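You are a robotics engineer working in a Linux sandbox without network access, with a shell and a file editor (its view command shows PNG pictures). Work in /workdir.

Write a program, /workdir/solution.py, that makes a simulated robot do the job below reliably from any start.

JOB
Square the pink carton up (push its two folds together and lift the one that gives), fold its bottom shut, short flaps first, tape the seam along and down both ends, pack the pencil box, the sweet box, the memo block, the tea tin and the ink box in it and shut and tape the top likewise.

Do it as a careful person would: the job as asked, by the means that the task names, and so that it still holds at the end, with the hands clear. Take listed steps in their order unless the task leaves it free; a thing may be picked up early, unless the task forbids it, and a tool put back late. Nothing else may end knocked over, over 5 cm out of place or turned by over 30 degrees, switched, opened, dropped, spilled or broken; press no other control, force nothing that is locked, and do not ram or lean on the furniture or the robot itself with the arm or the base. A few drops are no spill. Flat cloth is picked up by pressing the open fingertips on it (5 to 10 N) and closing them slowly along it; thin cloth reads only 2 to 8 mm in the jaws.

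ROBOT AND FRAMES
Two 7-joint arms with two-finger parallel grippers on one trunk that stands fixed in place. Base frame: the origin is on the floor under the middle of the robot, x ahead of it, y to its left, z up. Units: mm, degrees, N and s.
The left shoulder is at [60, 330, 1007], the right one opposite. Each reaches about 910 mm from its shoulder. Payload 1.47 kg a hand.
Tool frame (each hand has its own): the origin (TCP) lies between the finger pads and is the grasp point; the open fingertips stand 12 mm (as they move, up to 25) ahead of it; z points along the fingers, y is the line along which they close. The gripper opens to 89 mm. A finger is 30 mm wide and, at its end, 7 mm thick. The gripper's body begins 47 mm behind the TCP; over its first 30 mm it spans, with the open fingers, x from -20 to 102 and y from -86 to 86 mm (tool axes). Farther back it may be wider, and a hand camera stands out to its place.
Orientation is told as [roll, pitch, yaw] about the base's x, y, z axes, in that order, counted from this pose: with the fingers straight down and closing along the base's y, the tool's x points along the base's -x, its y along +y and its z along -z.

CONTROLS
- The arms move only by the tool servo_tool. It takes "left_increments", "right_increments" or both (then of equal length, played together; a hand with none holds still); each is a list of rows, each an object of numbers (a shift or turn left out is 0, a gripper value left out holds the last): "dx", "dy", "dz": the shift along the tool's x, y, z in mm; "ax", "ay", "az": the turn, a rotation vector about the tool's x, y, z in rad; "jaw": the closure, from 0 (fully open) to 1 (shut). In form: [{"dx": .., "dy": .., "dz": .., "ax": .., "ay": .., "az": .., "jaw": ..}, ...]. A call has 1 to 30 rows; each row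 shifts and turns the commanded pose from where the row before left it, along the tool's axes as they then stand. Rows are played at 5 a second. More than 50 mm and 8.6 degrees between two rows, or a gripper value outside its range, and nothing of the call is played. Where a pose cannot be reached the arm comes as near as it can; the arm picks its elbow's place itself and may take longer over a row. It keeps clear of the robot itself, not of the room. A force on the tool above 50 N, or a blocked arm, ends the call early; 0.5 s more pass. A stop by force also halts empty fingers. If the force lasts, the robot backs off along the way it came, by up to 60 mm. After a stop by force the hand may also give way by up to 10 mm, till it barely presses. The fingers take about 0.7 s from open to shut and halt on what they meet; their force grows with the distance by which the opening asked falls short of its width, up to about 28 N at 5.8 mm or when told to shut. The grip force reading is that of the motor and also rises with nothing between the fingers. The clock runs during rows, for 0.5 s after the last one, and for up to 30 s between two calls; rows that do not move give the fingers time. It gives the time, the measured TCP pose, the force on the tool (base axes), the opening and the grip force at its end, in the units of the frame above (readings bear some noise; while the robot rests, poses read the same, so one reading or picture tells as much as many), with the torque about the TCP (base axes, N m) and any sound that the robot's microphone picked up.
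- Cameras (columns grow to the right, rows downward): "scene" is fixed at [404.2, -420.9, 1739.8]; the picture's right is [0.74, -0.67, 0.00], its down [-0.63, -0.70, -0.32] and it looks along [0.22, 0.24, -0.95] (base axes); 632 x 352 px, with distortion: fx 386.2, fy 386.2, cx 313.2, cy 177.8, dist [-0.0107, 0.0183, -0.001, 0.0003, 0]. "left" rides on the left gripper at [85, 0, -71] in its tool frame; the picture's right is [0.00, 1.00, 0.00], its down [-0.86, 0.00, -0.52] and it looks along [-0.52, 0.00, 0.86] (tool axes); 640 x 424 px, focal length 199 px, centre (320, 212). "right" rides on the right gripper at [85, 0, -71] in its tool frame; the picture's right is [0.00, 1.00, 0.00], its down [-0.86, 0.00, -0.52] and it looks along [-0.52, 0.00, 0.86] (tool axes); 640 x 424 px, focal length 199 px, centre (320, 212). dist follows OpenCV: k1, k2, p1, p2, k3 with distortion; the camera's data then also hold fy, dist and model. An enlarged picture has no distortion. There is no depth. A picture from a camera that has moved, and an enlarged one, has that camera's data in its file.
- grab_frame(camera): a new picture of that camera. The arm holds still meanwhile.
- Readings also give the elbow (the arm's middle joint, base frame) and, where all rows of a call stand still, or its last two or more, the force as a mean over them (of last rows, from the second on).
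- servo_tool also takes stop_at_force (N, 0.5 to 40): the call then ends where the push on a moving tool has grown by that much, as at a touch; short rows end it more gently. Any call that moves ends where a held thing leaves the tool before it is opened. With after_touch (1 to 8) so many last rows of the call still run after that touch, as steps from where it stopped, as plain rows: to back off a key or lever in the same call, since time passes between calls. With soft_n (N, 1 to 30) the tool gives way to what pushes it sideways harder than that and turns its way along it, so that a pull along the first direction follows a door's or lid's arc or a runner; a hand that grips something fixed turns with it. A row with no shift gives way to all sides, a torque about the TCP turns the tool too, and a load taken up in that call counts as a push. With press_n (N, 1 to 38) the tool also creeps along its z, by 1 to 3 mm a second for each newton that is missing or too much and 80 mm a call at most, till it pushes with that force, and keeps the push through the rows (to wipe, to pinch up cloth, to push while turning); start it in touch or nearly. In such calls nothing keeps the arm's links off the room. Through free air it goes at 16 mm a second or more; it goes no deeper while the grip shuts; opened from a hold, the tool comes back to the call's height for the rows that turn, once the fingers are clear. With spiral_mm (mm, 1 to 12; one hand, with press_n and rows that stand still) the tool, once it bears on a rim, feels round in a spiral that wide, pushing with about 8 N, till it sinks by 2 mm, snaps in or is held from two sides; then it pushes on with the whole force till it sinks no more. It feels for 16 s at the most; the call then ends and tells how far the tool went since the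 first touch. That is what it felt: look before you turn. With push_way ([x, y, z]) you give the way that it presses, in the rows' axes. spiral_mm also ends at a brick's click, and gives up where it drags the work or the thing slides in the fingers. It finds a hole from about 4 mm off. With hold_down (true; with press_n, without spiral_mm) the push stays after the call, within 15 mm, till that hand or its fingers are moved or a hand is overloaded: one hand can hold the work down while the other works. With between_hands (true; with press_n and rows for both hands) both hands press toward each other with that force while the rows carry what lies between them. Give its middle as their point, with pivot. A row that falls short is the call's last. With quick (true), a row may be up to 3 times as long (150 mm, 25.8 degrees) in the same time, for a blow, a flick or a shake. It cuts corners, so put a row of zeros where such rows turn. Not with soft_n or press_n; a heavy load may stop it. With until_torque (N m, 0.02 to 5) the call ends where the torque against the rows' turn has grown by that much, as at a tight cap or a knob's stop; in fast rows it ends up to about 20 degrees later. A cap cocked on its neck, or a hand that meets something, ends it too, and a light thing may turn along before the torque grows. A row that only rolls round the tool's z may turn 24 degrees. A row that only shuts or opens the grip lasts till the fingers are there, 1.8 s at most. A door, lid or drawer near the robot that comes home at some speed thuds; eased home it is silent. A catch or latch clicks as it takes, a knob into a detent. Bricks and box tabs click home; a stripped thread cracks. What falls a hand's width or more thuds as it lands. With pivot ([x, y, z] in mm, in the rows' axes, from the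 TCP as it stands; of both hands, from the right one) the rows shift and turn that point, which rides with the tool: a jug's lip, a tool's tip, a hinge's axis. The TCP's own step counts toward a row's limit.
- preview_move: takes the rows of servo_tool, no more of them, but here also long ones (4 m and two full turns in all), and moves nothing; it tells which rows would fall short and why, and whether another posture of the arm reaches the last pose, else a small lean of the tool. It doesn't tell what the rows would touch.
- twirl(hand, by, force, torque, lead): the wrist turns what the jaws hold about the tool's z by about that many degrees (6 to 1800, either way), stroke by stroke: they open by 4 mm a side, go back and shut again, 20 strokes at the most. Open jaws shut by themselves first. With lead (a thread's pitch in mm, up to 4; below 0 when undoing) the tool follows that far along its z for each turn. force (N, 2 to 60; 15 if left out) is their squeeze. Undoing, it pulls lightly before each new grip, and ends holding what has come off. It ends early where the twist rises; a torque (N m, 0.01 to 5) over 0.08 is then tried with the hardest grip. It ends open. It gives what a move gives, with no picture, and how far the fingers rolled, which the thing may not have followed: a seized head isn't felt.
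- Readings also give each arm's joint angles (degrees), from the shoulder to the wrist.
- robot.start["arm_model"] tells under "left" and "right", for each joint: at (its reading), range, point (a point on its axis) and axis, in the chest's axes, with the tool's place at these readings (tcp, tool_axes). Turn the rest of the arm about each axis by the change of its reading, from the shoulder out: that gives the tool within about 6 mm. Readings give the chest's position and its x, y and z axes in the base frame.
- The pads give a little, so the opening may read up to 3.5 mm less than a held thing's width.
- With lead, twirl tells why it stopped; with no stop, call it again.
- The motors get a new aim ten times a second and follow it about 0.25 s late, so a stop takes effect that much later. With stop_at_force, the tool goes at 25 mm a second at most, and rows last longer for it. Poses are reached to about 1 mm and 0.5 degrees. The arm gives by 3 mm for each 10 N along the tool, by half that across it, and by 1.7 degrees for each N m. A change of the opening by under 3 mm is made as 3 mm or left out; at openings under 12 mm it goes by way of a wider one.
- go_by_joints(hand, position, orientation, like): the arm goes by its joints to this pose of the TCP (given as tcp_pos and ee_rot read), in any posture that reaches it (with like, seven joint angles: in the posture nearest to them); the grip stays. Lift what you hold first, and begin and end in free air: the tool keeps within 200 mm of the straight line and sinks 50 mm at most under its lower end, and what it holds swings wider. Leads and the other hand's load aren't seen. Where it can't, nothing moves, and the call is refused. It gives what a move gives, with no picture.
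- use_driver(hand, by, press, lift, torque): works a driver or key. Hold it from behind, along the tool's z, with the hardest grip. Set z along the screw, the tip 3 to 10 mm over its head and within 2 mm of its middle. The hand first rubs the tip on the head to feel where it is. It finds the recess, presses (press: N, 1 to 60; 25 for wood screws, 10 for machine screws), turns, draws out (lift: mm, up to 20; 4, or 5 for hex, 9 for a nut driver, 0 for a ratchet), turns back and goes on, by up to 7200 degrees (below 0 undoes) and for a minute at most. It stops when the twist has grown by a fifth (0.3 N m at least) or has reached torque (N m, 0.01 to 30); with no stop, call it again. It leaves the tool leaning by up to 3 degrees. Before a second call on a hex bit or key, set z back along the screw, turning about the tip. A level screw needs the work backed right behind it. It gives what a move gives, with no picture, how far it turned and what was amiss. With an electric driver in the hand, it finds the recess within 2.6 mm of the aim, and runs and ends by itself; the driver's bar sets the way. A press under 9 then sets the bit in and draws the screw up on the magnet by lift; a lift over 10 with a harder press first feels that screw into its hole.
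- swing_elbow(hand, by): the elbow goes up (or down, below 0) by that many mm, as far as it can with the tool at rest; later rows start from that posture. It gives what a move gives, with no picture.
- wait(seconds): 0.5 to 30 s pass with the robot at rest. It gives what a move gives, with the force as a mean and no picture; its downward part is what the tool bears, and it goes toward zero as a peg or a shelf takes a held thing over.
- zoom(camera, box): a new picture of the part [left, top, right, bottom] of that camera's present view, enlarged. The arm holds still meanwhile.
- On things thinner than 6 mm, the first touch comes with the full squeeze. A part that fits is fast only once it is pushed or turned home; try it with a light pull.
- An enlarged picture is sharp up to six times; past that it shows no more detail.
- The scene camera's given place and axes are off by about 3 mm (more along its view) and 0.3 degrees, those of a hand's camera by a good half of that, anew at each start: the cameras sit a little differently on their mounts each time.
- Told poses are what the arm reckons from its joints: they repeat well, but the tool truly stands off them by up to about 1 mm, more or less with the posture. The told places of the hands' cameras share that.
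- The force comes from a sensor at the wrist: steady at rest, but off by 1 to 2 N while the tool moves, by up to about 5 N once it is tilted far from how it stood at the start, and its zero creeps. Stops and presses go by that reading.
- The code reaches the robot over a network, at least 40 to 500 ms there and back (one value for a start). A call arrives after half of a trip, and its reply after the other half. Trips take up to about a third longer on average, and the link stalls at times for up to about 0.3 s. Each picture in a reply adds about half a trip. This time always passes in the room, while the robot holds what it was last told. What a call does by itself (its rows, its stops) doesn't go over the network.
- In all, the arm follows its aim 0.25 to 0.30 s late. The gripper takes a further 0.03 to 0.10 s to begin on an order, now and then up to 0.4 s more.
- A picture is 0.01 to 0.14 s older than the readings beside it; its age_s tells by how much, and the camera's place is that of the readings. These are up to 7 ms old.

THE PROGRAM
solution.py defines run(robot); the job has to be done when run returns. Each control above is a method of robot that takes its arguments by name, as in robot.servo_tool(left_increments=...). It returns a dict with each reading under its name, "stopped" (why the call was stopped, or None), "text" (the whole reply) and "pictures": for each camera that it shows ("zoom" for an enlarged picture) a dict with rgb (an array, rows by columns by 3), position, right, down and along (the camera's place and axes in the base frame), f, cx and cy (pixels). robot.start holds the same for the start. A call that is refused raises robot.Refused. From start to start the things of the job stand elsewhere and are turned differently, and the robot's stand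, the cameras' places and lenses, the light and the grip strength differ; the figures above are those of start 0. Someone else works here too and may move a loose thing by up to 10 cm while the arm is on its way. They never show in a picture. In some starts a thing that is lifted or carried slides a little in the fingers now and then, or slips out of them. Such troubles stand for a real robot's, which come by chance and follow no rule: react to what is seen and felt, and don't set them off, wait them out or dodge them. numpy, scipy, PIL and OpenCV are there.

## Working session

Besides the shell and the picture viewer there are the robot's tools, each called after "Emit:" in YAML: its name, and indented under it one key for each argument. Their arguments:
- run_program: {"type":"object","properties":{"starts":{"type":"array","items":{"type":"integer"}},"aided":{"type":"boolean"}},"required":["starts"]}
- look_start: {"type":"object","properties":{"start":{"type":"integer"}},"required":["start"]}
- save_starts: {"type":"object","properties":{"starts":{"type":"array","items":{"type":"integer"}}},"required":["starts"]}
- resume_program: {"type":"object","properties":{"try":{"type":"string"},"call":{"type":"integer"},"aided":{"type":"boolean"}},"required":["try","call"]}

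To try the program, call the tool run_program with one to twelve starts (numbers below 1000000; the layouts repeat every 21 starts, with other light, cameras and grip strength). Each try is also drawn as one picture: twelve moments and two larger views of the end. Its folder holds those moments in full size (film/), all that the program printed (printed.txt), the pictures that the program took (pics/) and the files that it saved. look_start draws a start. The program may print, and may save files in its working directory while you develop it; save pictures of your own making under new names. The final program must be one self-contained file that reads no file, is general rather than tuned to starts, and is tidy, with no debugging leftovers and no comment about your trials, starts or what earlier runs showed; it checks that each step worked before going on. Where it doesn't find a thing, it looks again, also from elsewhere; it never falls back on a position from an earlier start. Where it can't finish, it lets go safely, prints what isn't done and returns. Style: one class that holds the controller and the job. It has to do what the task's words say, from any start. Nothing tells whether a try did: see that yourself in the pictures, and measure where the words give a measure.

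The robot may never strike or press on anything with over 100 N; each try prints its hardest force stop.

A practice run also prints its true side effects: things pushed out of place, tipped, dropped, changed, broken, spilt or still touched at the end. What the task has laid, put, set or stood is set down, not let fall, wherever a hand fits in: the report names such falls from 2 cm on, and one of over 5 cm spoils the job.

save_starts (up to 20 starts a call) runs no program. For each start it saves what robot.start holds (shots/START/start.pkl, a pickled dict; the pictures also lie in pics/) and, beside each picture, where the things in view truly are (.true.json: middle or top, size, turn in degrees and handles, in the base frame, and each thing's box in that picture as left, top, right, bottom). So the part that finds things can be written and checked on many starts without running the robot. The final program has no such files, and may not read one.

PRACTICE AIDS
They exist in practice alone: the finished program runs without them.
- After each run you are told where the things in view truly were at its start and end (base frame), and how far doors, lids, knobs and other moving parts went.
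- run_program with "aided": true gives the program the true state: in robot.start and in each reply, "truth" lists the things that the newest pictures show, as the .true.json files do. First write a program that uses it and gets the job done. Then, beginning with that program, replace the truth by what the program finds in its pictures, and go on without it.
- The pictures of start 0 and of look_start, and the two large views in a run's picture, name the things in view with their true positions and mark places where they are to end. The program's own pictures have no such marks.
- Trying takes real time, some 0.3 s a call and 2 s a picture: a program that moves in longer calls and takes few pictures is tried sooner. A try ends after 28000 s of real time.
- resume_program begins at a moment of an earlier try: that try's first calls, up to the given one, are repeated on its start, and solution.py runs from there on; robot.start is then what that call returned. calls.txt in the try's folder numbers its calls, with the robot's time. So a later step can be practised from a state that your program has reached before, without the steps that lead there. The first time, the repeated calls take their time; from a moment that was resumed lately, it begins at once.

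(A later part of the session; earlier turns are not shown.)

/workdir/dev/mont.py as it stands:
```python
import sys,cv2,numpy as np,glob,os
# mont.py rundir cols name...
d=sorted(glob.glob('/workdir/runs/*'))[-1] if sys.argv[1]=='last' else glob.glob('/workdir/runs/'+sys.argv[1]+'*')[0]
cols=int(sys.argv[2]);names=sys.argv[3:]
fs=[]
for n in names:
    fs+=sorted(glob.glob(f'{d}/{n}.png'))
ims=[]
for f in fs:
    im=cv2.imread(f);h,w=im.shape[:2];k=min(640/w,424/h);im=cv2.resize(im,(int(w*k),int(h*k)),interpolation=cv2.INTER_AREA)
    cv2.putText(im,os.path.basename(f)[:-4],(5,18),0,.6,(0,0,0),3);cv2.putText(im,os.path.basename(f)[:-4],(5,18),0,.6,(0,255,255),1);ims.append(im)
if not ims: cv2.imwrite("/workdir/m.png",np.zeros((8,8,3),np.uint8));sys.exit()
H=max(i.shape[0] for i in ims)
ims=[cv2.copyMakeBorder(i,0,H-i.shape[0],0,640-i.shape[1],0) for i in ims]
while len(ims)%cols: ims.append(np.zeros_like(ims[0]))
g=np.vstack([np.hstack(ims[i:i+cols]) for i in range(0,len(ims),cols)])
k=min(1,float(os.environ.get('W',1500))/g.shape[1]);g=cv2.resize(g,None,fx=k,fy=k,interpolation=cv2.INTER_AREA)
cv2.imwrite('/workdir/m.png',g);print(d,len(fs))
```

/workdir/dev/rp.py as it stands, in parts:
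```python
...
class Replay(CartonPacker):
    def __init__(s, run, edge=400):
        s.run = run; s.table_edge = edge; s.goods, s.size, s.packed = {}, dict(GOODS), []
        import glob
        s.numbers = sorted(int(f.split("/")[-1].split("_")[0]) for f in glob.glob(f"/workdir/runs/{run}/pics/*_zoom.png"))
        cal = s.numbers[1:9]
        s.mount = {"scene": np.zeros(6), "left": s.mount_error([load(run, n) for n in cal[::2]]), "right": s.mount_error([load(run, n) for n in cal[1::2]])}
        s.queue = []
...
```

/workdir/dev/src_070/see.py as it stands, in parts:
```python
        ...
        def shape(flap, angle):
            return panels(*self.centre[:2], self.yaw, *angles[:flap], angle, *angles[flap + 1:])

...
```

View /workdir/m.png

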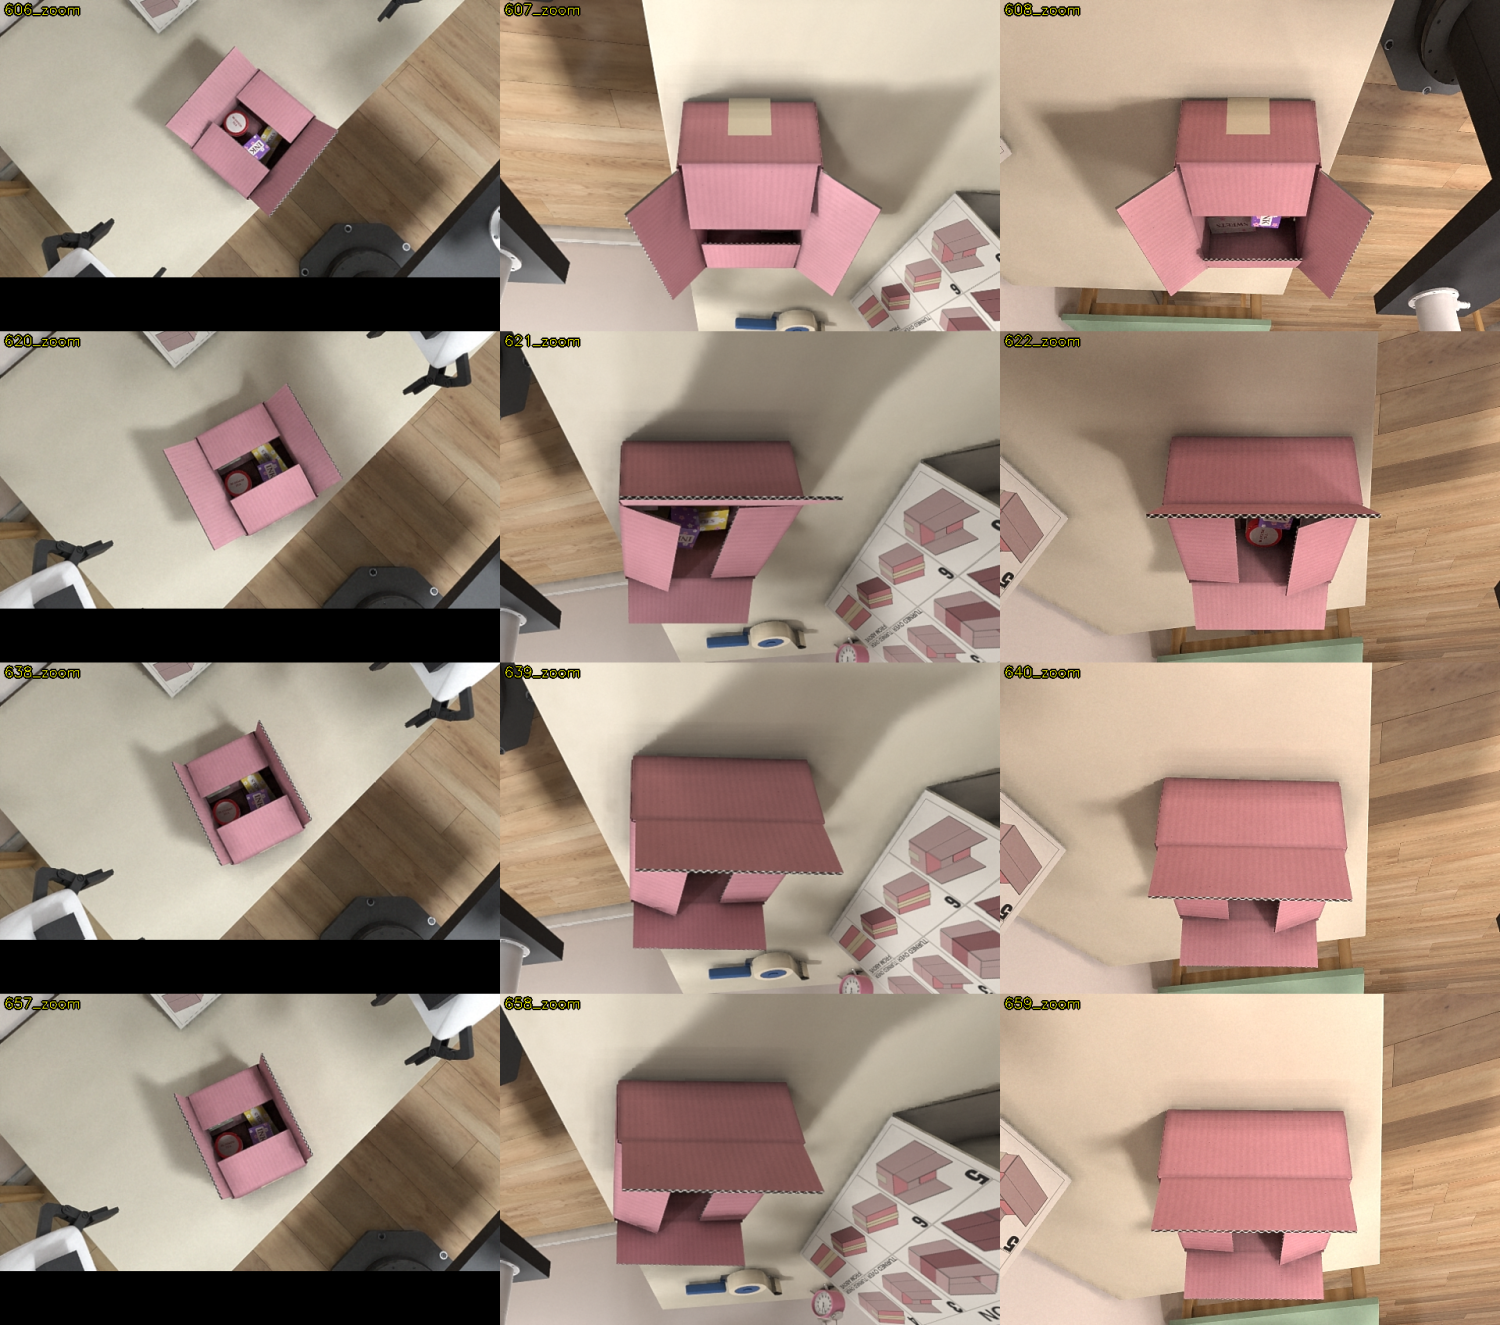

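```bash
cd /workdir && cat src/head.py && sed -n 728,900p src/job.py
```

```text
"""Square up the pink carton, tape its bottom, pack five goods and tape its top.

Lengths are in mm and angles in degrees.  A pose is (TCP position, tool axes as
columns); a waypoint is a pose, with the wanted opening as an optional third item.
"""
import re
from collections import namedtuple
from contextlib import suppress
from functools import partial
from itertools import combinations, compress, product

import cv2
import numpy as np
from scipy.ndimage import map_coordinates, uniform_filter1d
from scipy.optimize import least_squares
from scipy.spatial.transform import Rotation

X, Y, Z = np.eye(3)
SIDE = {"left": 1, "right": -1}
LEVEL_TOOL = np.diag([-1.0, 1.0, -1.0])     # tool axes at roll = pitch = yaw = 0
OPEN = 88.7
HAND_CAMERA = np.array([85.0, 0.0, -71.0])
TABLE = 740.0
ATTEMPTS = 7

# The carton, between the middles of its boards.
HALF_LONG, HALF_WIDE, FLAP = 106.5, 77.0, 74.0
SHORT_HINGE, LONG_HINGE = 47.0, 51.0        # from the middle of the walls
ON_FLAPS, ON_BOTTOM = 126.0, 52.5           # height of that middle over the table
LEFT_FOLD, RIGHT_FOLD = -105.0, 251.7       # lying flat, from the middle of the front wall

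# Where the work is done: both arms reach all round the carton there.
FLAT_SPOT = np.array([630.0, -36.0, TABLE])
BOX_SPOT = np.array([608.0, -48.0, TABLE])
SEAM_SPOT = np.array([630.0, -48.0, TABLE])
PACKING_SPOT = np.array([598.0, -30.0, TABLE])
GUN_SPOT = np.array([625.0, -440.0, TABLE])
GOODS_AREA = np.array([[x, y, TABLE] for x in (480, 920) for y in (-200, 500)])
SEAM_YAW = -15.0
SPLAY = 48.0

GOODS = {"pencil box": (125, 40, 22), "sweet box": (78, 42, 26), "memo block": (52, 52, 30),
         "tea tin": (54, 54, 38), "ink box": (42, 42, 40)}
PALE_GOODS = ("pencil box", "sweet box", "memo block")

# Where the goods wait: x and the distance from the table's left edge, and the same for
# a table too narrow for two rows.
PARKING = {"pencil box": ((728, 45), (728, 45)), "sweet box": ((548, 45), (548, 45)),
           "memo block": ((626, 45), (626, 45)), "tea tin": ((715, 130), (832, 45)),
           "ink box": ((560, 130), (893, 45))}

# In the carton's axes: where a good is set down, the hand's place then, the side that has
# room for its camera, and how far the good is pushed afterwards.  The hand only fits in
# near the middle, and the tall goods have to stay clear of the arcs of the short flaps.
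PACKING = {
    "pencil box": ((-8, 0, 7.5), (-14, 0), (1, 0), (0, -48)),
    "sweet box": ((-25, 30, 7.5), (-25, 36), (0, -1), (-49, 0)),
    "memo block": ((24, 38, 7.5), (24, 36), (0, -1), (50, 0)),
    "tea tin": ((-2, 37, 3.5), (-2, 36), (0, -1), None),
    "ink box": ((-2, -44, 29.5), (-2, -38), (0, 1), None),
}

# Points on the outside of a hand, in its own axes.
HAND = np.array([[0, 80, -40], [0, -80, -40], [110, 0, -60], [110, 0, -93], [-58, 0, -78]]
                + [[x, y, z] for x in (-40, 40) for y in (-45, 45) for z in (-60, -130, -200)])

# Colours in the plane of log(red / green) and log(blue / green), seen from the table's
# colour: direction, its tolerance, and the least and the greatest distance.
COLOURS = {"tape gun": (133, 22, 0.35, 3), "ink box": (62, 18, 0.28, 2), "tea tin": (6, 12, 0.27, 3),
           "memo block": (198, 28, 0.12, 1), "pencil box": (-89, 23, 0.16, 3)}

# The tape gun lying on its side: x along the handle to the head, z up, from the handle's middle.
GUN_HEIGHT = 29.0
GUN_SLANT = 42.0
GUN_GRIP = np.array([40.0, 4.0, GUN_SLANT])  # the TCP's x and z, and the hand's slant
HUB, HUB_RADIUS = np.array([130.5, 26.0, 25.0]), 35.5
ROLLER = np.array([234.0, -35.0, 0.0])
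ROLLER_RADIUS = 12.0
GUN_GIVE = np.array([0.5, 1.7, 1.7])         # mm that the roller gives for each N
WALL_PUSH, TOP_PUSH = 6.5, 8.0              # N; tape only sticks under a firm roller

# The hand's way when it turns the gun over: from the handle's middle, height, and lean.
SOMERSAULT = ((-30, 31, 55), (0, 170, 25), (30, 268, -5), (30, 295, -35), (30, 290, -62), (40, 268, -62),
              (93, 243, -62), (130, 215, -60), (165, 175, -48), (192, 122, -35), (205, 37, -15))


# The camera's side of the hand, its lean that way, and the fingertips' place: from the good's
# middle toward that side, and over its bottom.
Grasp = namedtuple("Grasp", "way tilt offset height")


def vec(*items):
    return np.array(items, float)


def sin(angle):
    return np.sin(np.radians(angle))


def cos(angle):
    return np.cos(np.radians(angle))


def unit(v):
    return np.asarray(v, float) / np.linalg.norm(v)


def heading(angle):
    return vec(cos(angle), sin(angle), 0)


def bearing(v):
    return np.degrees(np.arctan2(v[1], v[0]))


def wrap(angle, period=360):
    return (angle + period / 2) % period - period / 2


def turned(axis, angle):
    return Rotation.from_rotvec(unit(axis) * np.radians(angle)).as_matrix()


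def tool_axes(z, x):
    """Axes with the fingers along z and the camera's side as near to x as can be."""
    z = unit(z)
    x = unit(x - z * (x @ z))
    return np.column_stack([x, np.cross(z, x), z])


def leaning(way, angle, camera):
    """Axes of a hand that points down and, by that angle, along a level way."""
    return tool_axes(-Z * cos(angle) + way * sin(angle), camera)


def tip_at(point, axes, edge=0.0, opening=30.0):
    """The pose that puts the fingertips, or their edge at tool x = edge, at a point."""
    swing = (opening / 2 - 8.2) / 55
    ahead = 25.5 - 55 * (1 - np.sqrt(1 - swing ** 2))
    return point - axes @ vec(edge, 0, ahead), axes


def raised(pose, by):
    return pose[0] + by * Z, pose[1]


def drawn_back(pose, by):
    return pose[0] - by * pose[1][:, 2], pose[1]


def between(start, end, share):
    twist = Rotation.from_matrix(start[1].T @ end[1]).as_rotvec()
    axes = start[1] @ Rotation.from_rotvec(twist * share).as_matrix()
    return start[0] + (end[0] - start[0]) * share, axes


def steps(start, end, step, turn):
    """How many equal steps lead from one pose to another."""
    angle = np.degrees(Rotation.from_matrix(start[1].T @ end[1]).magnitude())
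    return max(1, int(np.ceil(max(np.linalg.norm(end[0] - start[0]) / step, angle / turn))))


def project(picture, points):
    """The pixels of points, counted so that a pixel's middle is a whole number."""
    seen = (points - picture["position"]) @ np.column_stack(
        [picture["right"], picture["down"], picture["along"]])
    flat = seen[..., :2] / np.maximum(seen[..., 2:], 10)
    return picture["f"] * flat + vec(picture["cx"], picture["cy"]) - 0.5


def rays(picture, pixels):
    flat = (pixels + 0.5 - vec(picture["cx"], picture["cy"])) / picture["f"]
    ways = flat @ np.array([picture["right"], picture["down"]]) + picture["along"]
    return ways / np.linalg.norm(ways, axis=-1, keepdims=True)


def on_plane(picture, pixels, height):
    """The points at a height that these pixels show."""
    ways = rays(picture, pixels)
    return picture["position"] + ways * ((height - picture["position"][2])
                                         / np.minimum(ways[..., 2:], -1e-3))


def prism(ring, rise):
    """The four-cornered side panels of a prism over a ring of points."""
    ahead = np.roll(ring, 1, axis=0)
    return np.stack([ring, ahead, ahead + rise, ring + rise], axis=1)


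def oblong(length, width):
    return np.array([[1, 1, 0], [-1, 1, 0], [-1, -1, 0], [1, -1, 0]]) * vec(length, width, 0) / 2


def circle(radius):
    return radius * np.array([heading(angle) for angle in range(0, 360, 15)])


def solid(ring, height):
    """The panels of an upright solid, with a fan of them for its top."""
    top = ring + height * Z
    fan = np.stack([top, np.roll(top, 1, axis=0)] + 2 * [top * 0 + top.mean(axis=0)], axis=1)
    return np.concatenate([prism(ring, height * Z), fan])


def placed(panels, x, y, yaw):
    return panels @ turned(Z, yaw).T + vec(x, y, TABLE)


    # ----------------------------------------------------------------- packing

    def in_carton(self, u, v, height=0.0):
        return self.centre + turned(Z, self.yaw) @ vec(u, v, height)

    def pack(self, name):
        """Put a good in its place; if that is taken time and again, on what lies in the middle."""
        place, hand_place, side, _ = PACKING[name]
        self.swing_to(PACKING_SPOT, 0.0, ON_BOTTOM)
        self.go_to_rest(["right"])
        way = self.in_carton(*side) - self.centre
        offset = np.subtract(hand_place, place[:2]) @ side

        def after(grasp):
            pose = self.grasp_pose(name, self.in_carton(*place), grasp._replace(way=way))
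            over = raised(pose, 178 - place[2])
            return [(over[0] + (200 - hand_place[1]) * heading(self.yaw + 90), over[1]), over, pose]

        if self.attempt:
            self.survey_goods()
        for _ in range(4):
            if name in self.packed:
                return
            height = max(self.size[name][2] - 26, 20 * abs(side[1]) - place[2])
            if grasp := self.choose_grasp(name, after, (0,), offset, height):
                break
            self.park(name, self.spots_at_hand(name))
        self.require(grasp, f"the {name} cannot be gripped from above")
        self.pick(name, grasp, after)
        beside, over, pose = after(grasp)
        self.move(left=[raised(self.aim["left"], 60), beside, over], step=30)
        self.confirm_carton()
        self.move(left=raised(pose, 130 - place[2]), step=16)
        early, room = self.lower(pose), 12
        if early > room and self.attempt > 1:
            pose = pose[0] - place[0] * heading(self.yaw), pose[1]
            self.move(left=[raised(self.aim["left"], 60), raised(pose, 130 - place[2])], step=16)
            early, room = self.lower(pose), 97 - place[2] - self.size[name][2]
        self.require(early <= room, "something is in the way")
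        self.let_go("left", self.size[name][1] + 7)
        self.packed.append(name)
        self.move(left=[raised(self.aim["left"], 80), over, beside], step=20)

    def push_aside(self, name):
        """Slide a packed good along the floor with the shut fingers, while the carton is held."""
        place, hand_place, side, push = PACKING[name]
        way, camera = (unit(self.in_carton(*step) - self.centre) for step in (push, side))
        face = self.in_carton(*hand_place, place[2] + 11) - way * self.size[name][1] / 2
        end = np.linalg.norm(push) - 12

        def finger(forward, lift):
            # Across the carton, the hand has to lean away from the walls.
            lean = np.interp(forward, (-25, 0, end), (-23, 0, 10)) if push[1] else 0
            return tip_at(face + forward * way + lift * Z, leaning(way, lean, camera), opening=0)

        self.take_flap(self.pinch_pose(ON_BOTTOM, self.in_carton(-1.2 * push[0], 0), self.yaw))
        over = finger(0, 165)
        self.prepare("left", [over, finger(-18, 0), finger(end, 0)])
        self.move(left=over + (0,))
        for back in (18, 25):
            self.move(left=finger(-back, 85), step=15)
            if not self.move(left=finger(-back, 0), step=4, touch=3):
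                self.move(left=[finger(0, 0), finger(end, 0)], step=6, touch=8)
                self.move(left=(self.aim["left"][0] - 6 * way, self.aim["left"][1]))
                break
        self.move(left=[raised(self.aim["left"], 80), over], step=20)
        self.leave_flap()
        self.look_again()

    # ----------------------------------------------------------------- the job

    def steps_of_job(self):
        def shut(end, level, splay):
            return [(f"fold the {end}'s short flaps", partial(self.fold_short_flaps, level, splay)),
                    (f"fold the {end}'s long flaps", partial(self.fold_long_flaps, level, splay)),
                    (f"tape the {end}", partial(self.tape, level))]

        def stow(name):
            steps = [(f"pack the {name}", partial(self.pack, name)),
                     (f"push the {name} aside", partial(self.push_aside, name))]
            return steps if PACKING[name][3] else steps[:1]

        return [("check the cameras", self.calibrate),
                ("move the goods aside", self.clear_table),
                ("open the carton", self.open_tube),
                ("square the carton up", self.square_up),
                ("stand it bottom up", self.stand_bottom_up),
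                *shut("bottom", ON_FLAPS, 0),
                ("tip it on one end", self.tip_on_end),
                ("stand it upright", self.stand_upright),
                ("bend the long top flaps out", self.splay_long_flaps),
                *[step for name in GOODS for step in stow(name)],
                *shut("top", ON_BOTTOM, SPLAY)]

    def back_off(self, hand):
        """Lift a hand clear from wherever it is, and draw it to its own side of the table."""
        position, axes = self.pose(hand)
        if self.lost(hand) and self.load[hand] in GOODS:
            self.goods[self.load[hand]] = vec(*position[:2], TABLE), bearing(axes[:, 0])
        if self.load[hand] is None or self.lost(hand):
            position = position + 45 * (Z if self.force(hand)[2] > 3 else -axes[:, 2])
            self.let_go(hand, self.opening(hand) + 12)
        elif self.load[hand] == "tape gun":
            frame = axes @ leaning(X, self.grip[2], X).T
            roller = position + frame @ (ROLLER - self.grip[0] * X)
            position = position + 15 * unit((roller - self.centre) * (1, 1, 0))
        height = max(position[2] + 60, TABLE + 280)
        for point in (position, vec(*position[:2], height), vec(570, 255 * SIDE[hand] - 75, height)):
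            with suppress(RuntimeError):
                self.move(**{hand: (point, axes)}, step=20, slack=80)

    def empty_hands(self):
        """Get clear, stand a held good on a free spot, and put the tape gun back."""
        for hand in SIDE:
            self.back_off(hand)
        if name := self.load["left"]:
            spots = [self.goods[name][0]] + self.spots_at_hand(name)
            free = self.free_spots(name, spots) or spots
            self.stand_at(free[self.attempt // 2 % len(free)], sag=45)
        if self.load["right"]:
            self.return_gun()
        elif self.gun_home and self.attempt < ATTEMPTS - 2:
            self.find_handy_gun()
        self.go_to_rest()

    def persist(self, name, step):
        """Run a step, which checks its own result, and begin it anew after a mishap."""
        for attempt in range(ATTEMPTS):
            self.attempt = attempt
            try:
                if attempt:
                    self.empty_hands()
                    if self.look_again:
                        self.look_again()
                step()
                return True
            except self.troubles as trouble:
                print(f"Attempt {attempt + 1} to {name} failed: {trouble}")
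        return False

    def give_up(self):
        """Leave nothing in the hands; what cannot be put back is set down where it is held."""
        with suppress(*self.troubles):
            self.empty_hands()
        for hand in SIDE:
            if self.load[hand]:
                position, axes = self.pose(hand)
                with suppress(*self.troubles):
                    self.move(**{hand: (vec(*position[:2], TABLE), axes)}, step=10, touch=4)
                    self.let_go(hand, OPEN)

    def work(self):
        todo = self.steps_of_job()
        while todo and self.persist(*todo[0]):
            todo.pop(0)
        if todo:
            self.give_up()
            print("Not done:", "; ".join(name for name, _ in todo))
        with suppress(*self.troubles):
            self.go_to_rest()
```

```bash
cd /workdir && sed -n 1,203p src/job.py
```

```text
    # ------------------------------------------------------- handling the goods

    def grasp_pose(self, name, centre, grasp):
        """The left hand's pose with its fingers on the sides of a good that stands at `centre`."""
        way, tilt, offset, height = grasp
        point = (centre + way * (offset + 0.12 * tilt)
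                 + Z * (max(4.0, height - 0.2 * abs(tilt)) + 16 * abs(sin(tilt))))
        return tip_at(point, leaning(way, tilt, way), opening=self.size[name][1])

    def pick_path(self, name, grasp):
        """From a look straight down on a good, by way of its grasp, to the lift."""
        centre = self.goods[name][0]
        position, axes = pose = self.grasp_pose(name, centre, grasp)
        beyond = (position + axes @ HAND_CAMERA - centre) @ grasp.way - 15
        return [(position + 120 * Z - beyond * grasp.way, axes), raised(pose, 50), pose,
                raised(pose, 50)]

    def grasp_ways(self, name, yaw):
        length, width, _ = self.size[name]
        period = 180 if length != width else 30 if name == "tea tin" else 90
        return [heading(yaw + turn) for turn in range(0, 360, period)]

    def gap(self, points, but):
        """The least distance from points on the table to the other goods and the carton."""
        things = [(*self.goods[name], self.size[name][:2]) for name in self.goods
                  if name != but and name not in self.packed]
        if self.is_flat():
            things.append((self.centre + heading(self.yaw) * (LEFT_FOLD + RIGHT_FOLD) / 2,
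                           self.yaw, (RIGHT_FOLD - LEFT_FOLD, 2 * (LONG_HINGE + FLAP))))
        else:
            things.append((self.centre, self.yaw, (2 * HALF_LONG, 2 * HALF_WIDE)))
        beyond = np.concatenate([np.abs((points - centre) @ turned(Z, yaw))[:, :2] - vec(*size) / 2
                                 for centre, yaw, size in things])
        return (np.linalg.norm(np.maximum(beyond, 0), axis=1) + np.minimum(beyond.max(axis=1), 0)).min()

    def room_for(self, name, centre, yaw, fingers=True):
        """The gap round a good at this place, and round the fingers that grip it there."""
        length, width, _ = self.size[name]
        points = [(x * length / 2, y * width / 2, 0) for x in np.linspace(-1, 1, 7) for y in (-1, 0, 1)]
        if fingers:
            points += [(x, y * (width / 2 + 20), 0) for x in (-16, 0, 16) for y in (-1, 1)]
        return self.gap(centre + np.array(points) @ turned(Z, yaw).T, name)

    def finger_room(self, name, way):
        reach = self.size[name][1] / 2 + 20
        points = [way * x + np.cross(Z, way) * y for x in (-16, 0, 16) for y in (-reach, reach)]
        return self.gap(self.goods[name][0] + np.array(points), name)

    def clear_of_carton(self, path, splay=50):
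        """Whether the hand keeps off the carton, whose flaps stand out so far, at these poses."""
        if self.is_flat():
            return True
        points = np.concatenate([position + HAND @ axes.T for position, axes in path])
        u, v, z = np.abs((points - self.centre) @ turned(Z, self.yaw)).T
        return not ((u < HALF_LONG + 8) & (v < np.clip(z - 18, 85, 85 + splay)) & (z < 180)).any()

    def choose_grasp(self, name, after, tilts, offset=0.0, height=None):
        """The left hand's easiest grasp of a good, given the poses `after` it; or None."""
        height = self.size[name][2] - 26 if height is None else height
        for tilt in tilts:
            options = []
            for way in self.grasp_ways(name, self.goods[name][1]):
                grasp, room = Grasp(way, tilt, offset, height), self.finger_room(name, way)
                path = self.pick_path(name, grasp)
                if room > 1 and self.clear_of_carton(path):
                    ease = self.best_posture("left", path + after(grasp), wide=False)[0]
                    options.append((ease - 2 * max(0, 10 - room), grasp))
            ease, grasp = max(options, key=lambda option: option[0], default=(-np.inf, None))
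            if ease > 20:
                return grasp
        return None

    def pick(self, name, grasp, after):
        """Look at a good from close by and, if it lies as expected, grip it."""
        expected, size, path = self.goods[name][0], self.size[name], self.pick_path(name, grasp)
        self.prepare("left", path + after(grasp), plain=True)
        self.move(left=path[0] + (OPEN,), step=45)
        self.settle("left")
        self.require(self.sight_good(name) or self.attempt > 2, f"the {name} is not seen")
        centre, yaw = self.goods[name]
        ways = self.grasp_ways(name, yaw)
        way = grasp.way if len(ways) > 4 else max(ways, key=lambda other: other @ grasp.way)
        self.require(np.linalg.norm(centre - expected) < 25 and way @ grasp.way > cos(15)
                     and size == self.size[name], f"the {name} lies otherwise than thought")
        pose = self.grasp_pose(name, centre, grasp._replace(way=way))
        self.move(left=[raised(pose, 65) + (size[1] + 20,), raised(pose, 42)])
        self.require(not self.move(left=pose, step=5, touch=5), "the fingers met something")
        self.require(abs(self.jaws("left", 0) - size[1]) < 6, f"the {name} was missed")
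        self.load["left"], self.grasp = name, grasp

    def lower(self, pose):
        """Lower the left hand's load to a pose; gives how far over that it met something."""
        touched = self.move(left=raised(pose, -10), step=4, touch=3)
        self.require(not self.lost("left"), "a held thing slipped out")
        self.require(touched, "a good found nothing to stand on")
        return self.pose("left")[0][2] - pose[0][2]

    def let_go(self, hand, opening):
        self.load[hand] = None
        self.jaws(hand, opening)

    def drag(self, hand, start, goal, opening):
        """Press the fingertips on a flat thing and slide it over the table, if it is felt there."""
        self.prepare(hand, [raised(start, 100), start, goal, raised(goal, 100)])
        self.move(**{hand: [raised(start, 100) + (opening,), raised(start, 24)]}, step=45)
        self.settle(hand)
        if self.move(**{hand: raised(start, -10)}, step=3, touch=3):
            depth = self.pose(hand)[0][2] - start[0][2] - 2.5
            self.move(**{hand: [raised(start, depth), raised(goal, depth)]}, step=14, turn=3)
        self.move(**{hand: [raised(self.aim[hand], 15), raised(self.aim[hand], 100)]}, step=25)
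        self.settle(hand)

    def free_shifts(self, name, toward):
        """The shifts that are open to a good; first those into free room and toward a point."""
        centre, yaw = self.goods[name]
        least = min(6, self.room_for(name, centre, yaw, False) - 1)

        def is_open(shift):
            x, y, _ = centre + shift
            return x > 530 and y < self.table_edge - 40 and all(
                self.room_for(name, centre + share * shift, yaw, False) > least
                for share in np.linspace(0.1, 1, 7))

        def cost(shift):
            end = centre + shift
            return np.linalg.norm(end - toward) + 200 * (self.room_for(name, end, yaw) < 6)

        shifts = [far * heading(angle) for angle in range(0, 360, 15) for far in (120, 60, 30)]
        return sorted(filter(is_open, shifts), key=cost)

    def slide_good(self, name, toward):
        """Slide a good that cannot be gripped where it lies."""
        centre, yaw = self.goods[name]
        length, width, height = self.size[name]
        frame, shifts = turned(Z, yaw), self.free_shifts(name, toward)[:2]
        for rim, turn, shift, tilt, hand in product((width / 2, 6), (0, -50), shifts, (20, 42, 58), SIDE):
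            limit = vec(length / 2 - rim, width / 2 - rim, 0)
            point = centre + frame @ np.clip((self.shoulder(hand) - centre) @ frame, -limit, limit)
            outward = heading(bearing(point - self.shoulder(hand)) + turn * SIDE[hand])
            start = tip_at(point + height * Z, leaning(outward, tilt, outward), -16)
            goal = start[0] + shift, start[1]
            path = [raised(start, 100), start, goal]
            if (self.clear_of_carton(path)
                    and self.best_posture(hand, path, wide=False)[0] > (10 if rim > 6 else -100)):
                return self.drag(hand, start, goal, 22 if rim > 6 else 0)
        raise RuntimeError(f"the {name} is out of reach")

    def parking_spot(self, name):
        x, inset = PARKING[name][int(self.table_edge < 305)]
        return vec(x, self.table_edge - inset, TABLE)

    def free_spots(self, name, spots):
        return [spot for spot in spots if self.room_for(name, spot, 0) > 5]

    def spots_at_hand(self, name):
        """Spots beside the carton at which the left hand can grip a good from straight above."""
        spots = [vec(x, self.table_edge - inset, TABLE) for inset in (45, 130) for x in (640, 560, 710)]
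        return [spot for spot in [self.parking_spot(name)] + spots if spot[0] < 760 and spot[1] > 170]

    def stand_at(self, spot, sag=15):
        """Stand the held good, which may hang lower by `sag`, on a spot along the table's left edge."""
        name, (position, axes) = self.load["left"], self.aim["left"]
        pose = self.grasp_pose(name, spot, self.grasp._replace(way=X))
        height = max(position[2] - pose[0][2], 60)
        self.move(left=[(vec(*position[:2], pose[0][2] + height), axes), raised(pose, height),
                        raised(pose, 44)], step=25)
        self.require(self.lower(pose) < sag, "something is in the way")
        self.let_go("left", self.size[name][1] + 20)
        self.goods[name] = spot, 0.0
        self.move(left=raised(pose, 100))

    def park(self, name, spots):
        """Move a good to the first of some spots that is free and in reach, else slide it."""
        spots = [spot for spot in self.free_spots(name, spots)
                 if np.linalg.norm(spot - self.goods[name][0]) > 16]
        for spot in spots if self.attempt % 3 < 2 or self.is_flat() else []:
            def after(grasp):
                pose = self.grasp_pose(name, spot, grasp._replace(way=X))
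                return [raised(pose, 60), pose]

            if grasp := self.choose_grasp(name, after, (0, 15, 28, 42, -20)):
                self.pick(name, grasp, after)
                return self.stand_at(spot)
        self.slide_good(name, spots[0] if spots and not self.is_flat() else vec(620, 190, TABLE))
        self.survey_goods()

    def clear_table(self):
        """Move the goods out of the way of the carton and the hands."""
        self.find_flat()
        self.survey_goods()
        tries = dict.fromkeys(GOODS, 0)
        by_the_way = [vec(x, y, TABLE) for y in (110, 40, 180) for x in (680, 580)]
        while waiting := [name for name in GOODS
                          if np.linalg.norm(self.goods[name][0] - self.parking_spot(name)) > 16]:
            name = min(waiting, key=lambda name: (
                np.linalg.norm(self.goods[name][0] - self.shoulder("left")) + 100 * tries[name]
                + 400 * (self.room_for(name, self.parking_spot(name), 0) <= 5)))
            tries[name] += 1
            self.require(tries[name] < 7, f"the {name} could not be moved aside")
            self.park(name, [self.parking_spot(name)] + by_the_way)

    # ---------------------------------------------------------------- squaring
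```

```bash
cd /workdir && ls runs/070_start1019/pics | grep zoom.png | sed 's/_zoom.png//' | sort -n | tail -62 | tr '\n' ' '; ls runs/070_start1019; sed -n 400,560p src/see.py
```

```text
485 486 492 497 507 523 524 525 528 530 542 543 544 549 555 556 557 560 567 569 574 586 595 596 597 600 606 607 608 614 620 621 622 625 638 639 640 644 657 658 659 663 676 677 678 683 689 690 691 694 707 708 709 725 726 727 743 744 745 754 755 756 calls.txt
film
film.png
pics
printed.txt
solution.py
            for inset, half in ((0, LONG_HINGE), (3, LONG_HINGE + FLAP + 1)):
                near, far = start + inset * unit(end - start), end - inset * unit(end - start)
                panels.append([near - half * Y, far - half * Y, far + half * Y, near + half * Y])
        return placed(np.array(panels), x, y, yaw)

    @staticmethod
    def box_panels(level, x, y, yaw, *angles):
        """The standing carton; the angles are those of its upper flaps, in turn from the far one."""
        walls = oblong(2 * HALF_LONG + 2, 2 * HALF_WIDE + 2) + (level - LONG_HINGE) * Z
        panels = list(solid(walls, LONG_HINGE + SHORT_HINGE))
        for turn, angle in zip(range(0, 360, 90), angles):
            out, across = heading(turn), heading(turn + 90)
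            half, span, hinge = ((HALF_WIDE, 102, LONG_HINGE) if turn % 180
                                 else (HALF_LONG, 72, SHORT_HINGE))
            root = half * out + (level + hinge) * Z
            foot = half * out + max(level - hinge - FLAP, 2) * Z
            for tip in (root + FLAP * (Z * cos(angle) - out * sin(angle)), foot):
                panels.append([root - span * across, root + span * across,
                               tip + span * across, tip - span * across])
        return placed(np.array(panels), x, y, yaw)

    def pink_sight(self, camera, panels, margin, weight=1.0):
        """A camera's sight of the pink patches that belong to a carton expected as `panels`."""
        picture = self.view(camera, panels, margin)
        pixel = self.scale(picture, panels.mean(axis=(0, 1)))
        expected = self.filled(picture, project(picture, panels))
        red, blue = picture["colour"].real, picture["colour"].imag
        # Sun bleaches the carton nearly white, and the vivid goods' patterns blur to pink.
        bleached = picture["glare"] & (blue > 0.08) & (red + blue > 0.04)
        vivid = np.uint8((red > 0.62) | (blue > 0.3))
        mask = self.coloured(picture, "carton") & (expected | (self.distances(vivid) * pixel > 7))
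        picture["sure"] = (mask > 0) | ~bleached
        mask |= bleached & (self.distances(expected) * pixel < 14)
        outlines = self.blobs(mask, 3 / pixel, 7 / pixel)
        outlines = [outline for outline in outlines
                    if (self.filled(picture, [outline]) & expected).sum() * pixel ** 2 > 1500]
        return picture, self.filled(picture, outlines), weight

    def watch(self, way=Y):
        """Hold both hands high beside the carton, their cameras toward it."""
        poses = {}
        centre = np.clip(self.centre, vec(520, -130, TABLE), vec(660, 60, TABLE))
        for hand, side in SIDE.items():
            out = side * way
            position = np.minimum(centre + 250 * out + 370 * Z, vec(610, np.inf, np.inf))
            poses[hand] = position, leaning(-out, 38, out), OPEN
            self.prepare(hand, [poses[hand][:2]])
        self.move(**poses, step=45)
        for hand in SIDE:
            self.settle(hand)

    def fit_carton(self, panels, way=Y, angles=(), slack=60):
        """Measure the carton's place and yaw with all three cameras; gives its angles and the sights."""
        guess = vec(*self.centre[:2], self.yaw, *angles)
        for margin, aside, least in ((70, 0, 0.6), (140, 0, 0.6), (140, 20, 0.55), (140, -20, 0.5)):
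            self.watch(turned(Z, aside) @ way)
            picture, mask, _ = scene = self.pink_sight("scene", panels(*guess), margin, 0.2)
            expected = self.filled(picture, project(picture, panels(*guess)))
            # An arm may hide a part of the carton; only pink beyond the guess shows that it has moved.
            if (mask > expected).sum() > 0.12 * mask.sum():
                height = panels(*guess)[..., 2].mean()
                seen, was = (on_plane(picture, np.argwhere(part).mean(axis=0)[::-1], height)
                             for part in (mask, expected))
                guess[:2] += (seen - was)[:2]
            sights = [scene] + [self.pink_sight(hand, panels(*guess), margin) for hand in SIDE]
            for turn in (0, 25, -25):
                start = guess + turn * (np.arange(len(guess)) == 2)
                values, agree = self.fit(sights, lambda values: panels(*values), start, slack)
                if agree > least:
                    self.centre, self.yaw = vec(*values[:2], TABLE), values[2]
                    self.shape = panels(*values)
                    return values[3:], sights
        raise RuntimeError("the carton is not seen as it should be")

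    def still_there(self):
        """Whether nothing of the carton shows outside of where it was last seen."""
        picture, mask, _ = self.pink_sight("scene", self.shape, 110)
        pixel = self.scale(picture, self.shape.mean(axis=(0, 1)))
        outside = self.distances(self.filled(picture, project(picture, self.shape))) * pixel > 15
        return (mask & outside & ~picture["glare"]).sum() * pixel ** 2 < 1500

    def find_flat(self):
        """Find the middle of the flat carton's front wall, and its yaw."""
        area = vec(680, -150, TABLE) + oblong(460, 900)
        for camera in ("scene", "right", "left"):
            if camera == "right":
                self.watch()
            picture = self.view(camera, area)
            for outline in self.blobs(self.coloured(picture, "carton"), 3, 5)[:3]:
                points = on_plane(picture, outline[:, 0], TABLE + 6)
                (x, y), sides, yaw = cv2.minAreaRect(np.float32(points[:, :2]))
                if abs(max(sides) - 357) < 35 and abs(min(sides) - 250) < 35:
                    self.yaw = wrap(yaw + 90 * (sides[0] > sides[1]), 180) - 90
                    self.centre = vec(x, y, TABLE) - heading(self.yaw) * (LEFT_FOLD + RIGHT_FOLD) / 2
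                    return
        raise RuntimeError("the flat carton was not found")

    def look_at_tube(self, angle):
        """Measure the lying carton, which is open by about that angle."""
        (self.angle,), _ = self.fit_carton(self.tube_panels, Y, [angle])
        self.look_again = partial(self.look_at_tube, self.angle)

    def look_at_end(self):
        """Measure the carton that stands on one end, its open top toward the robot."""
        panels = solid(oblong(2 * LONG_HINGE + FLAP, 2 * HALF_WIDE + 2) - FLAP / 2 * X, 2 * HALF_LONG + 2)
        self.fit_carton(partial(placed, panels))
        self.look_again = self.look_at_end

    def look_at_box(self, level, short, long):
        """Measure the standing carton, whose upper flaps should be at these angles.

        Gives the angles that suit the pictures best, in turn from the far flap.
        """
        panels, expected = partial(self.box_panels, level), (short, long) * 2
        angles, sights = self.fit_carton(panels, self.sides(), expected, vec(60, 60, 30, 4, 4, 4, 4))
        angles = wrap(angles)

        def shape(flap, angle):
            return panels(*self.centre[:2], self.yaw, *angles[:flap], angle, *angles[flap + 1:])

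        def misfit(flap, angle):
            return 10 * abs(angle - expected[flap]) + sum(
                (self.filled(picture, project(picture, shape(flap, angle))) != mask)[picture["sure"]].sum()
                * weight * self.scale(picture, self.centre + level * Z) ** 2
                for picture, mask, weight in sights)

        for flap in (1, 3, 0, 2):
            angles[flap] = min([angles[flap], *range(-70, 91, 8)], key=partial(misfit, flap))
        self.shape = shape(0, angles[0])
        self.look_again = partial(self.look_at_box, level, short, long)
        # Glare may mislead the search, so the expected angles get their turn when a step keeps failing.
        self.flaps = expected if self.attempt % 3 == 2 else angles
        return angles

    def gun_parts(self, picture):
        """The blue patches that may be the gun's hub, with its side, and its handle, with its yaw."""
        hubs, handles = [], []
        for outline in self.blobs(self.coloured(picture, "tape gun"), 3, 5)[:8]:
            points = on_plane(picture, outline[:, 0], TABLE + GUN_HEIGHT + 20)
            (x, y), sides, yaw = cv2.minAreaRect(np.float32(points[:, :2]))
            if 35 < max(sides) < 95 and not 30 < min(sides) < 55:
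                hubs.append((vec(x, y, TABLE), outline, 1 if min(sides) > 30 else -1))
            elif 12 < min(sides) < 48 and 95 < max(sides) < 160:
                handles.append((vec(x, y, TABLE), outline, yaw + 90 * (sides[0] < sides[1])))
        return hubs, handles

    def gun_seen(self, picture):
        """The lying tape gun, by its two blue parts; or None.

        Gives the middle of its handle, its yaw, and 1 if its roll lies on top, else -1.
        """
        for (hub, round_outline, side), (handle, long_outline, _) in product(*self.gun_parts(picture)):
            if side > 0:
                parts = circle(HUB_RADIUS) + HUB, oblong(126, 17.5) + vec(7, -1, -15)
                reach, askew = 127, 12
            else:
                # The side plate hides most of the hub and a part of the handle.
                parts = circle(HUB_RADIUS)[14:23] + HUB * (1, -1, 1), oblong(108, 17.5) + vec(-2, 1, -23)
                reach, askew = 142, -21
            if abs(np.linalg.norm(hub - handle) - reach) < 20:
                panels = np.concatenate([solid(parts[0], 0.5), solid(parts[1], 30)]) + GUN_HEIGHT * Z
```

```bash
cd /workdir && python3 dev/mont.py 070_start1019 3 pics/523_zoom pics/528_zoom pics/530_zoom pics/542_zoom pics/549_zoom pics/555_zoom pics/560_zoom pics/567_zoom pics/569_zoom pics/574_zoom pics/586_zoom pics/595_zoom
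```

```text
/workdir/runs/070_start1019 12
```

View /workdir/m.png

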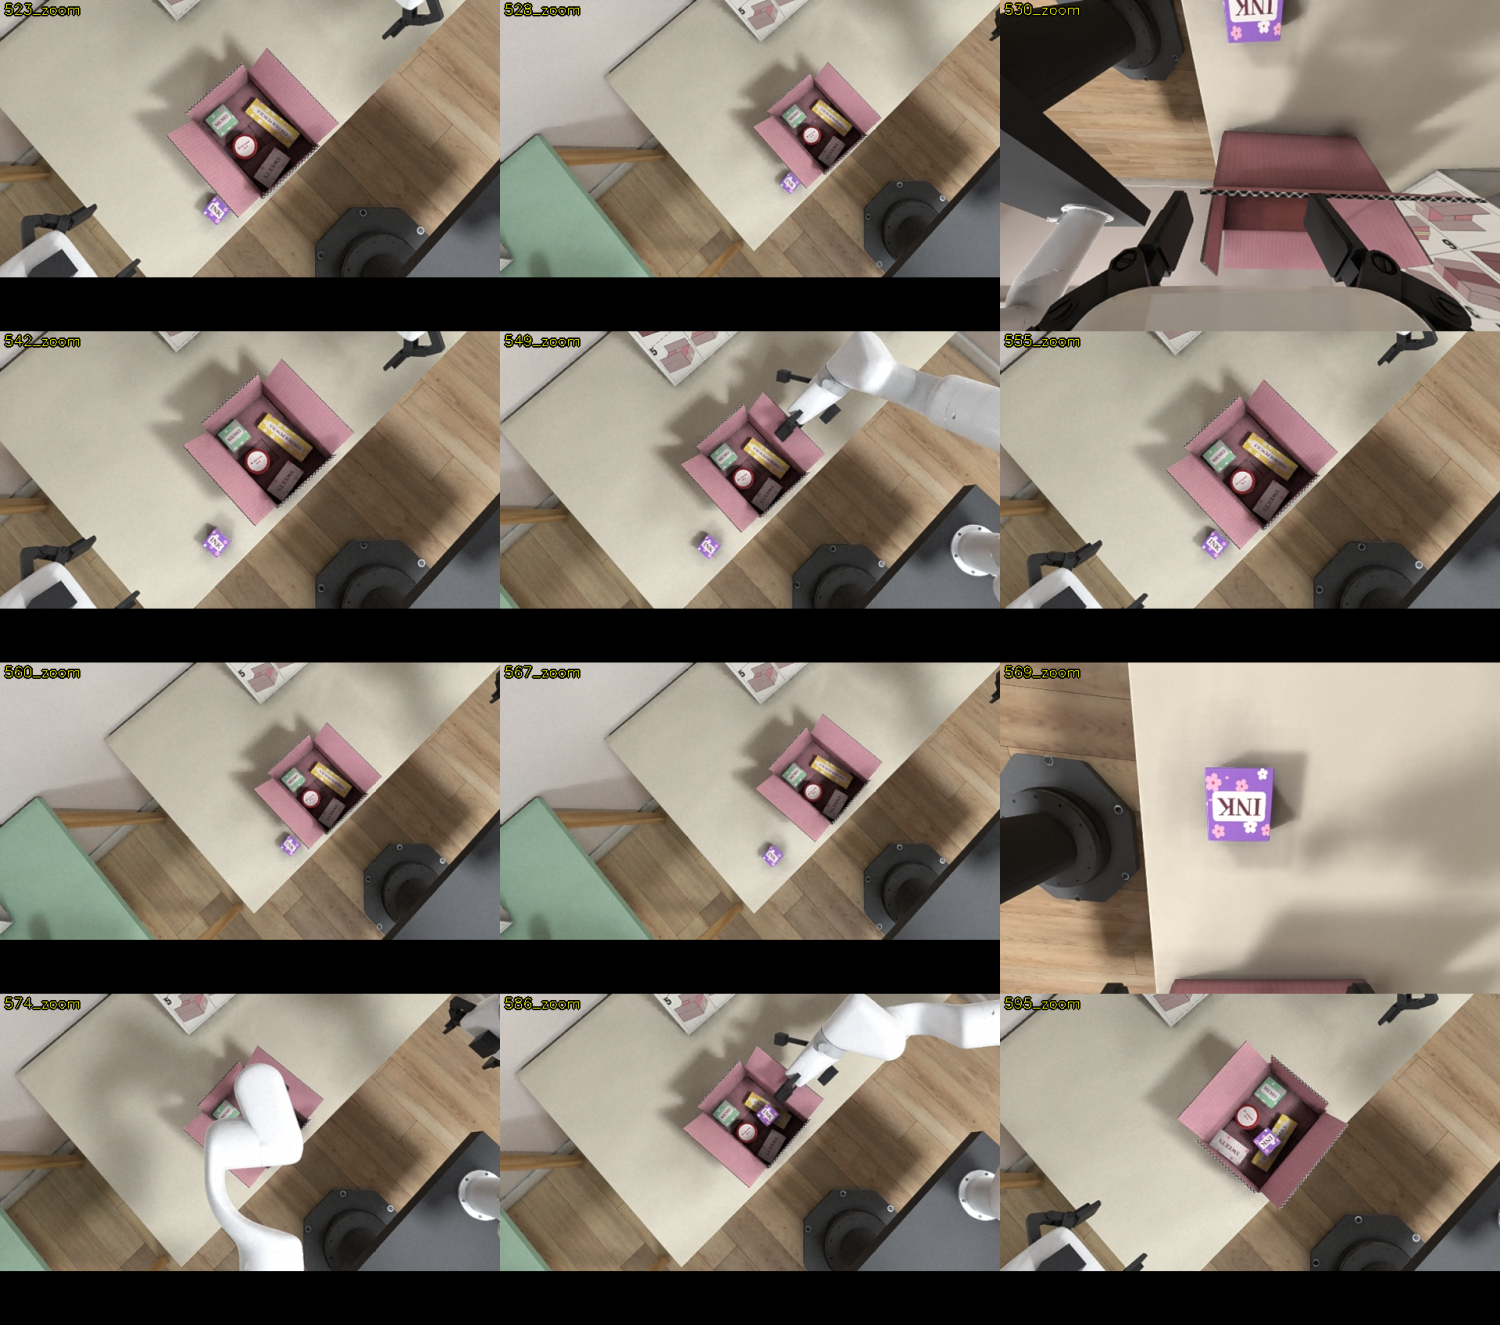

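```bash
cd /workdir && python3 - <<'E'
import cv2,numpy as np
d='runs/070_start1019/pics/'
def c(n,b):
    im=cv2.imread(d+f'{n}_zoom.png'); h,w=im.shape[:2]; k=w/500
    x0,y0,x1,y1=[int(v*k) for v in b]; return cv2.resize(im[y0:y1,x0:x1],(500,500),interpolation=cv2.INTER_CUBIC)
g=np.vstack([np.hstack([c(555,(170,40,340,210)),c(595,(175,45,345,215)),c(606,(170,45,340,215))]),
 np.hstack([c(596,(130,60,390,320)),c(597,(120,60,380,320)),c(620,(170,50,340,220))])])
cv2.imwrite('m.png',g)
E
sed -n 1,400p src/see.py | grep -n "def " 
```

```text
3:    def view(self, camera, points, margin=40):
21:    def mounted(picture, error):
28:    def calibrate(self):
59:    def mount_error(self, pictures):
72:        def skews(error):
90:    def tint(self, picture):
108:    def scale(picture, point):
113:    def coloured(picture, name):
136:    def blobs(mask, speck, gap):
145:    def filled(picture, outlines):
152:    def distances(mask):
157:    def fit(self, sights, panels, guess, slack):
164:        def edges(values):
168:        def read(field, pixels):
186:            def gaps(values):
191:            def misses(values):
201:    def find_table_edge(self):
217:    def good_panels(self, name, size):
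221:    def good_outlines(self, picture, name):
259:    def find_good(self, picture, name, rough=False):
295:    def box_tops(self, picture, size):
305:        def blur(field, down, across):
327:    def examine(self, pictures, name, least=0.55):
342:    def sight_good(self, name, camera="left"):
345:    def look_down(self, point, height=300):
353:    def survey_goods(self):
377:    def fell_into_carton(self, name):
384:    def is_flat(self):
387:    def on_carton(self, picture, outline):
393:    def tube_panels(x, y, yaw, angle):
```

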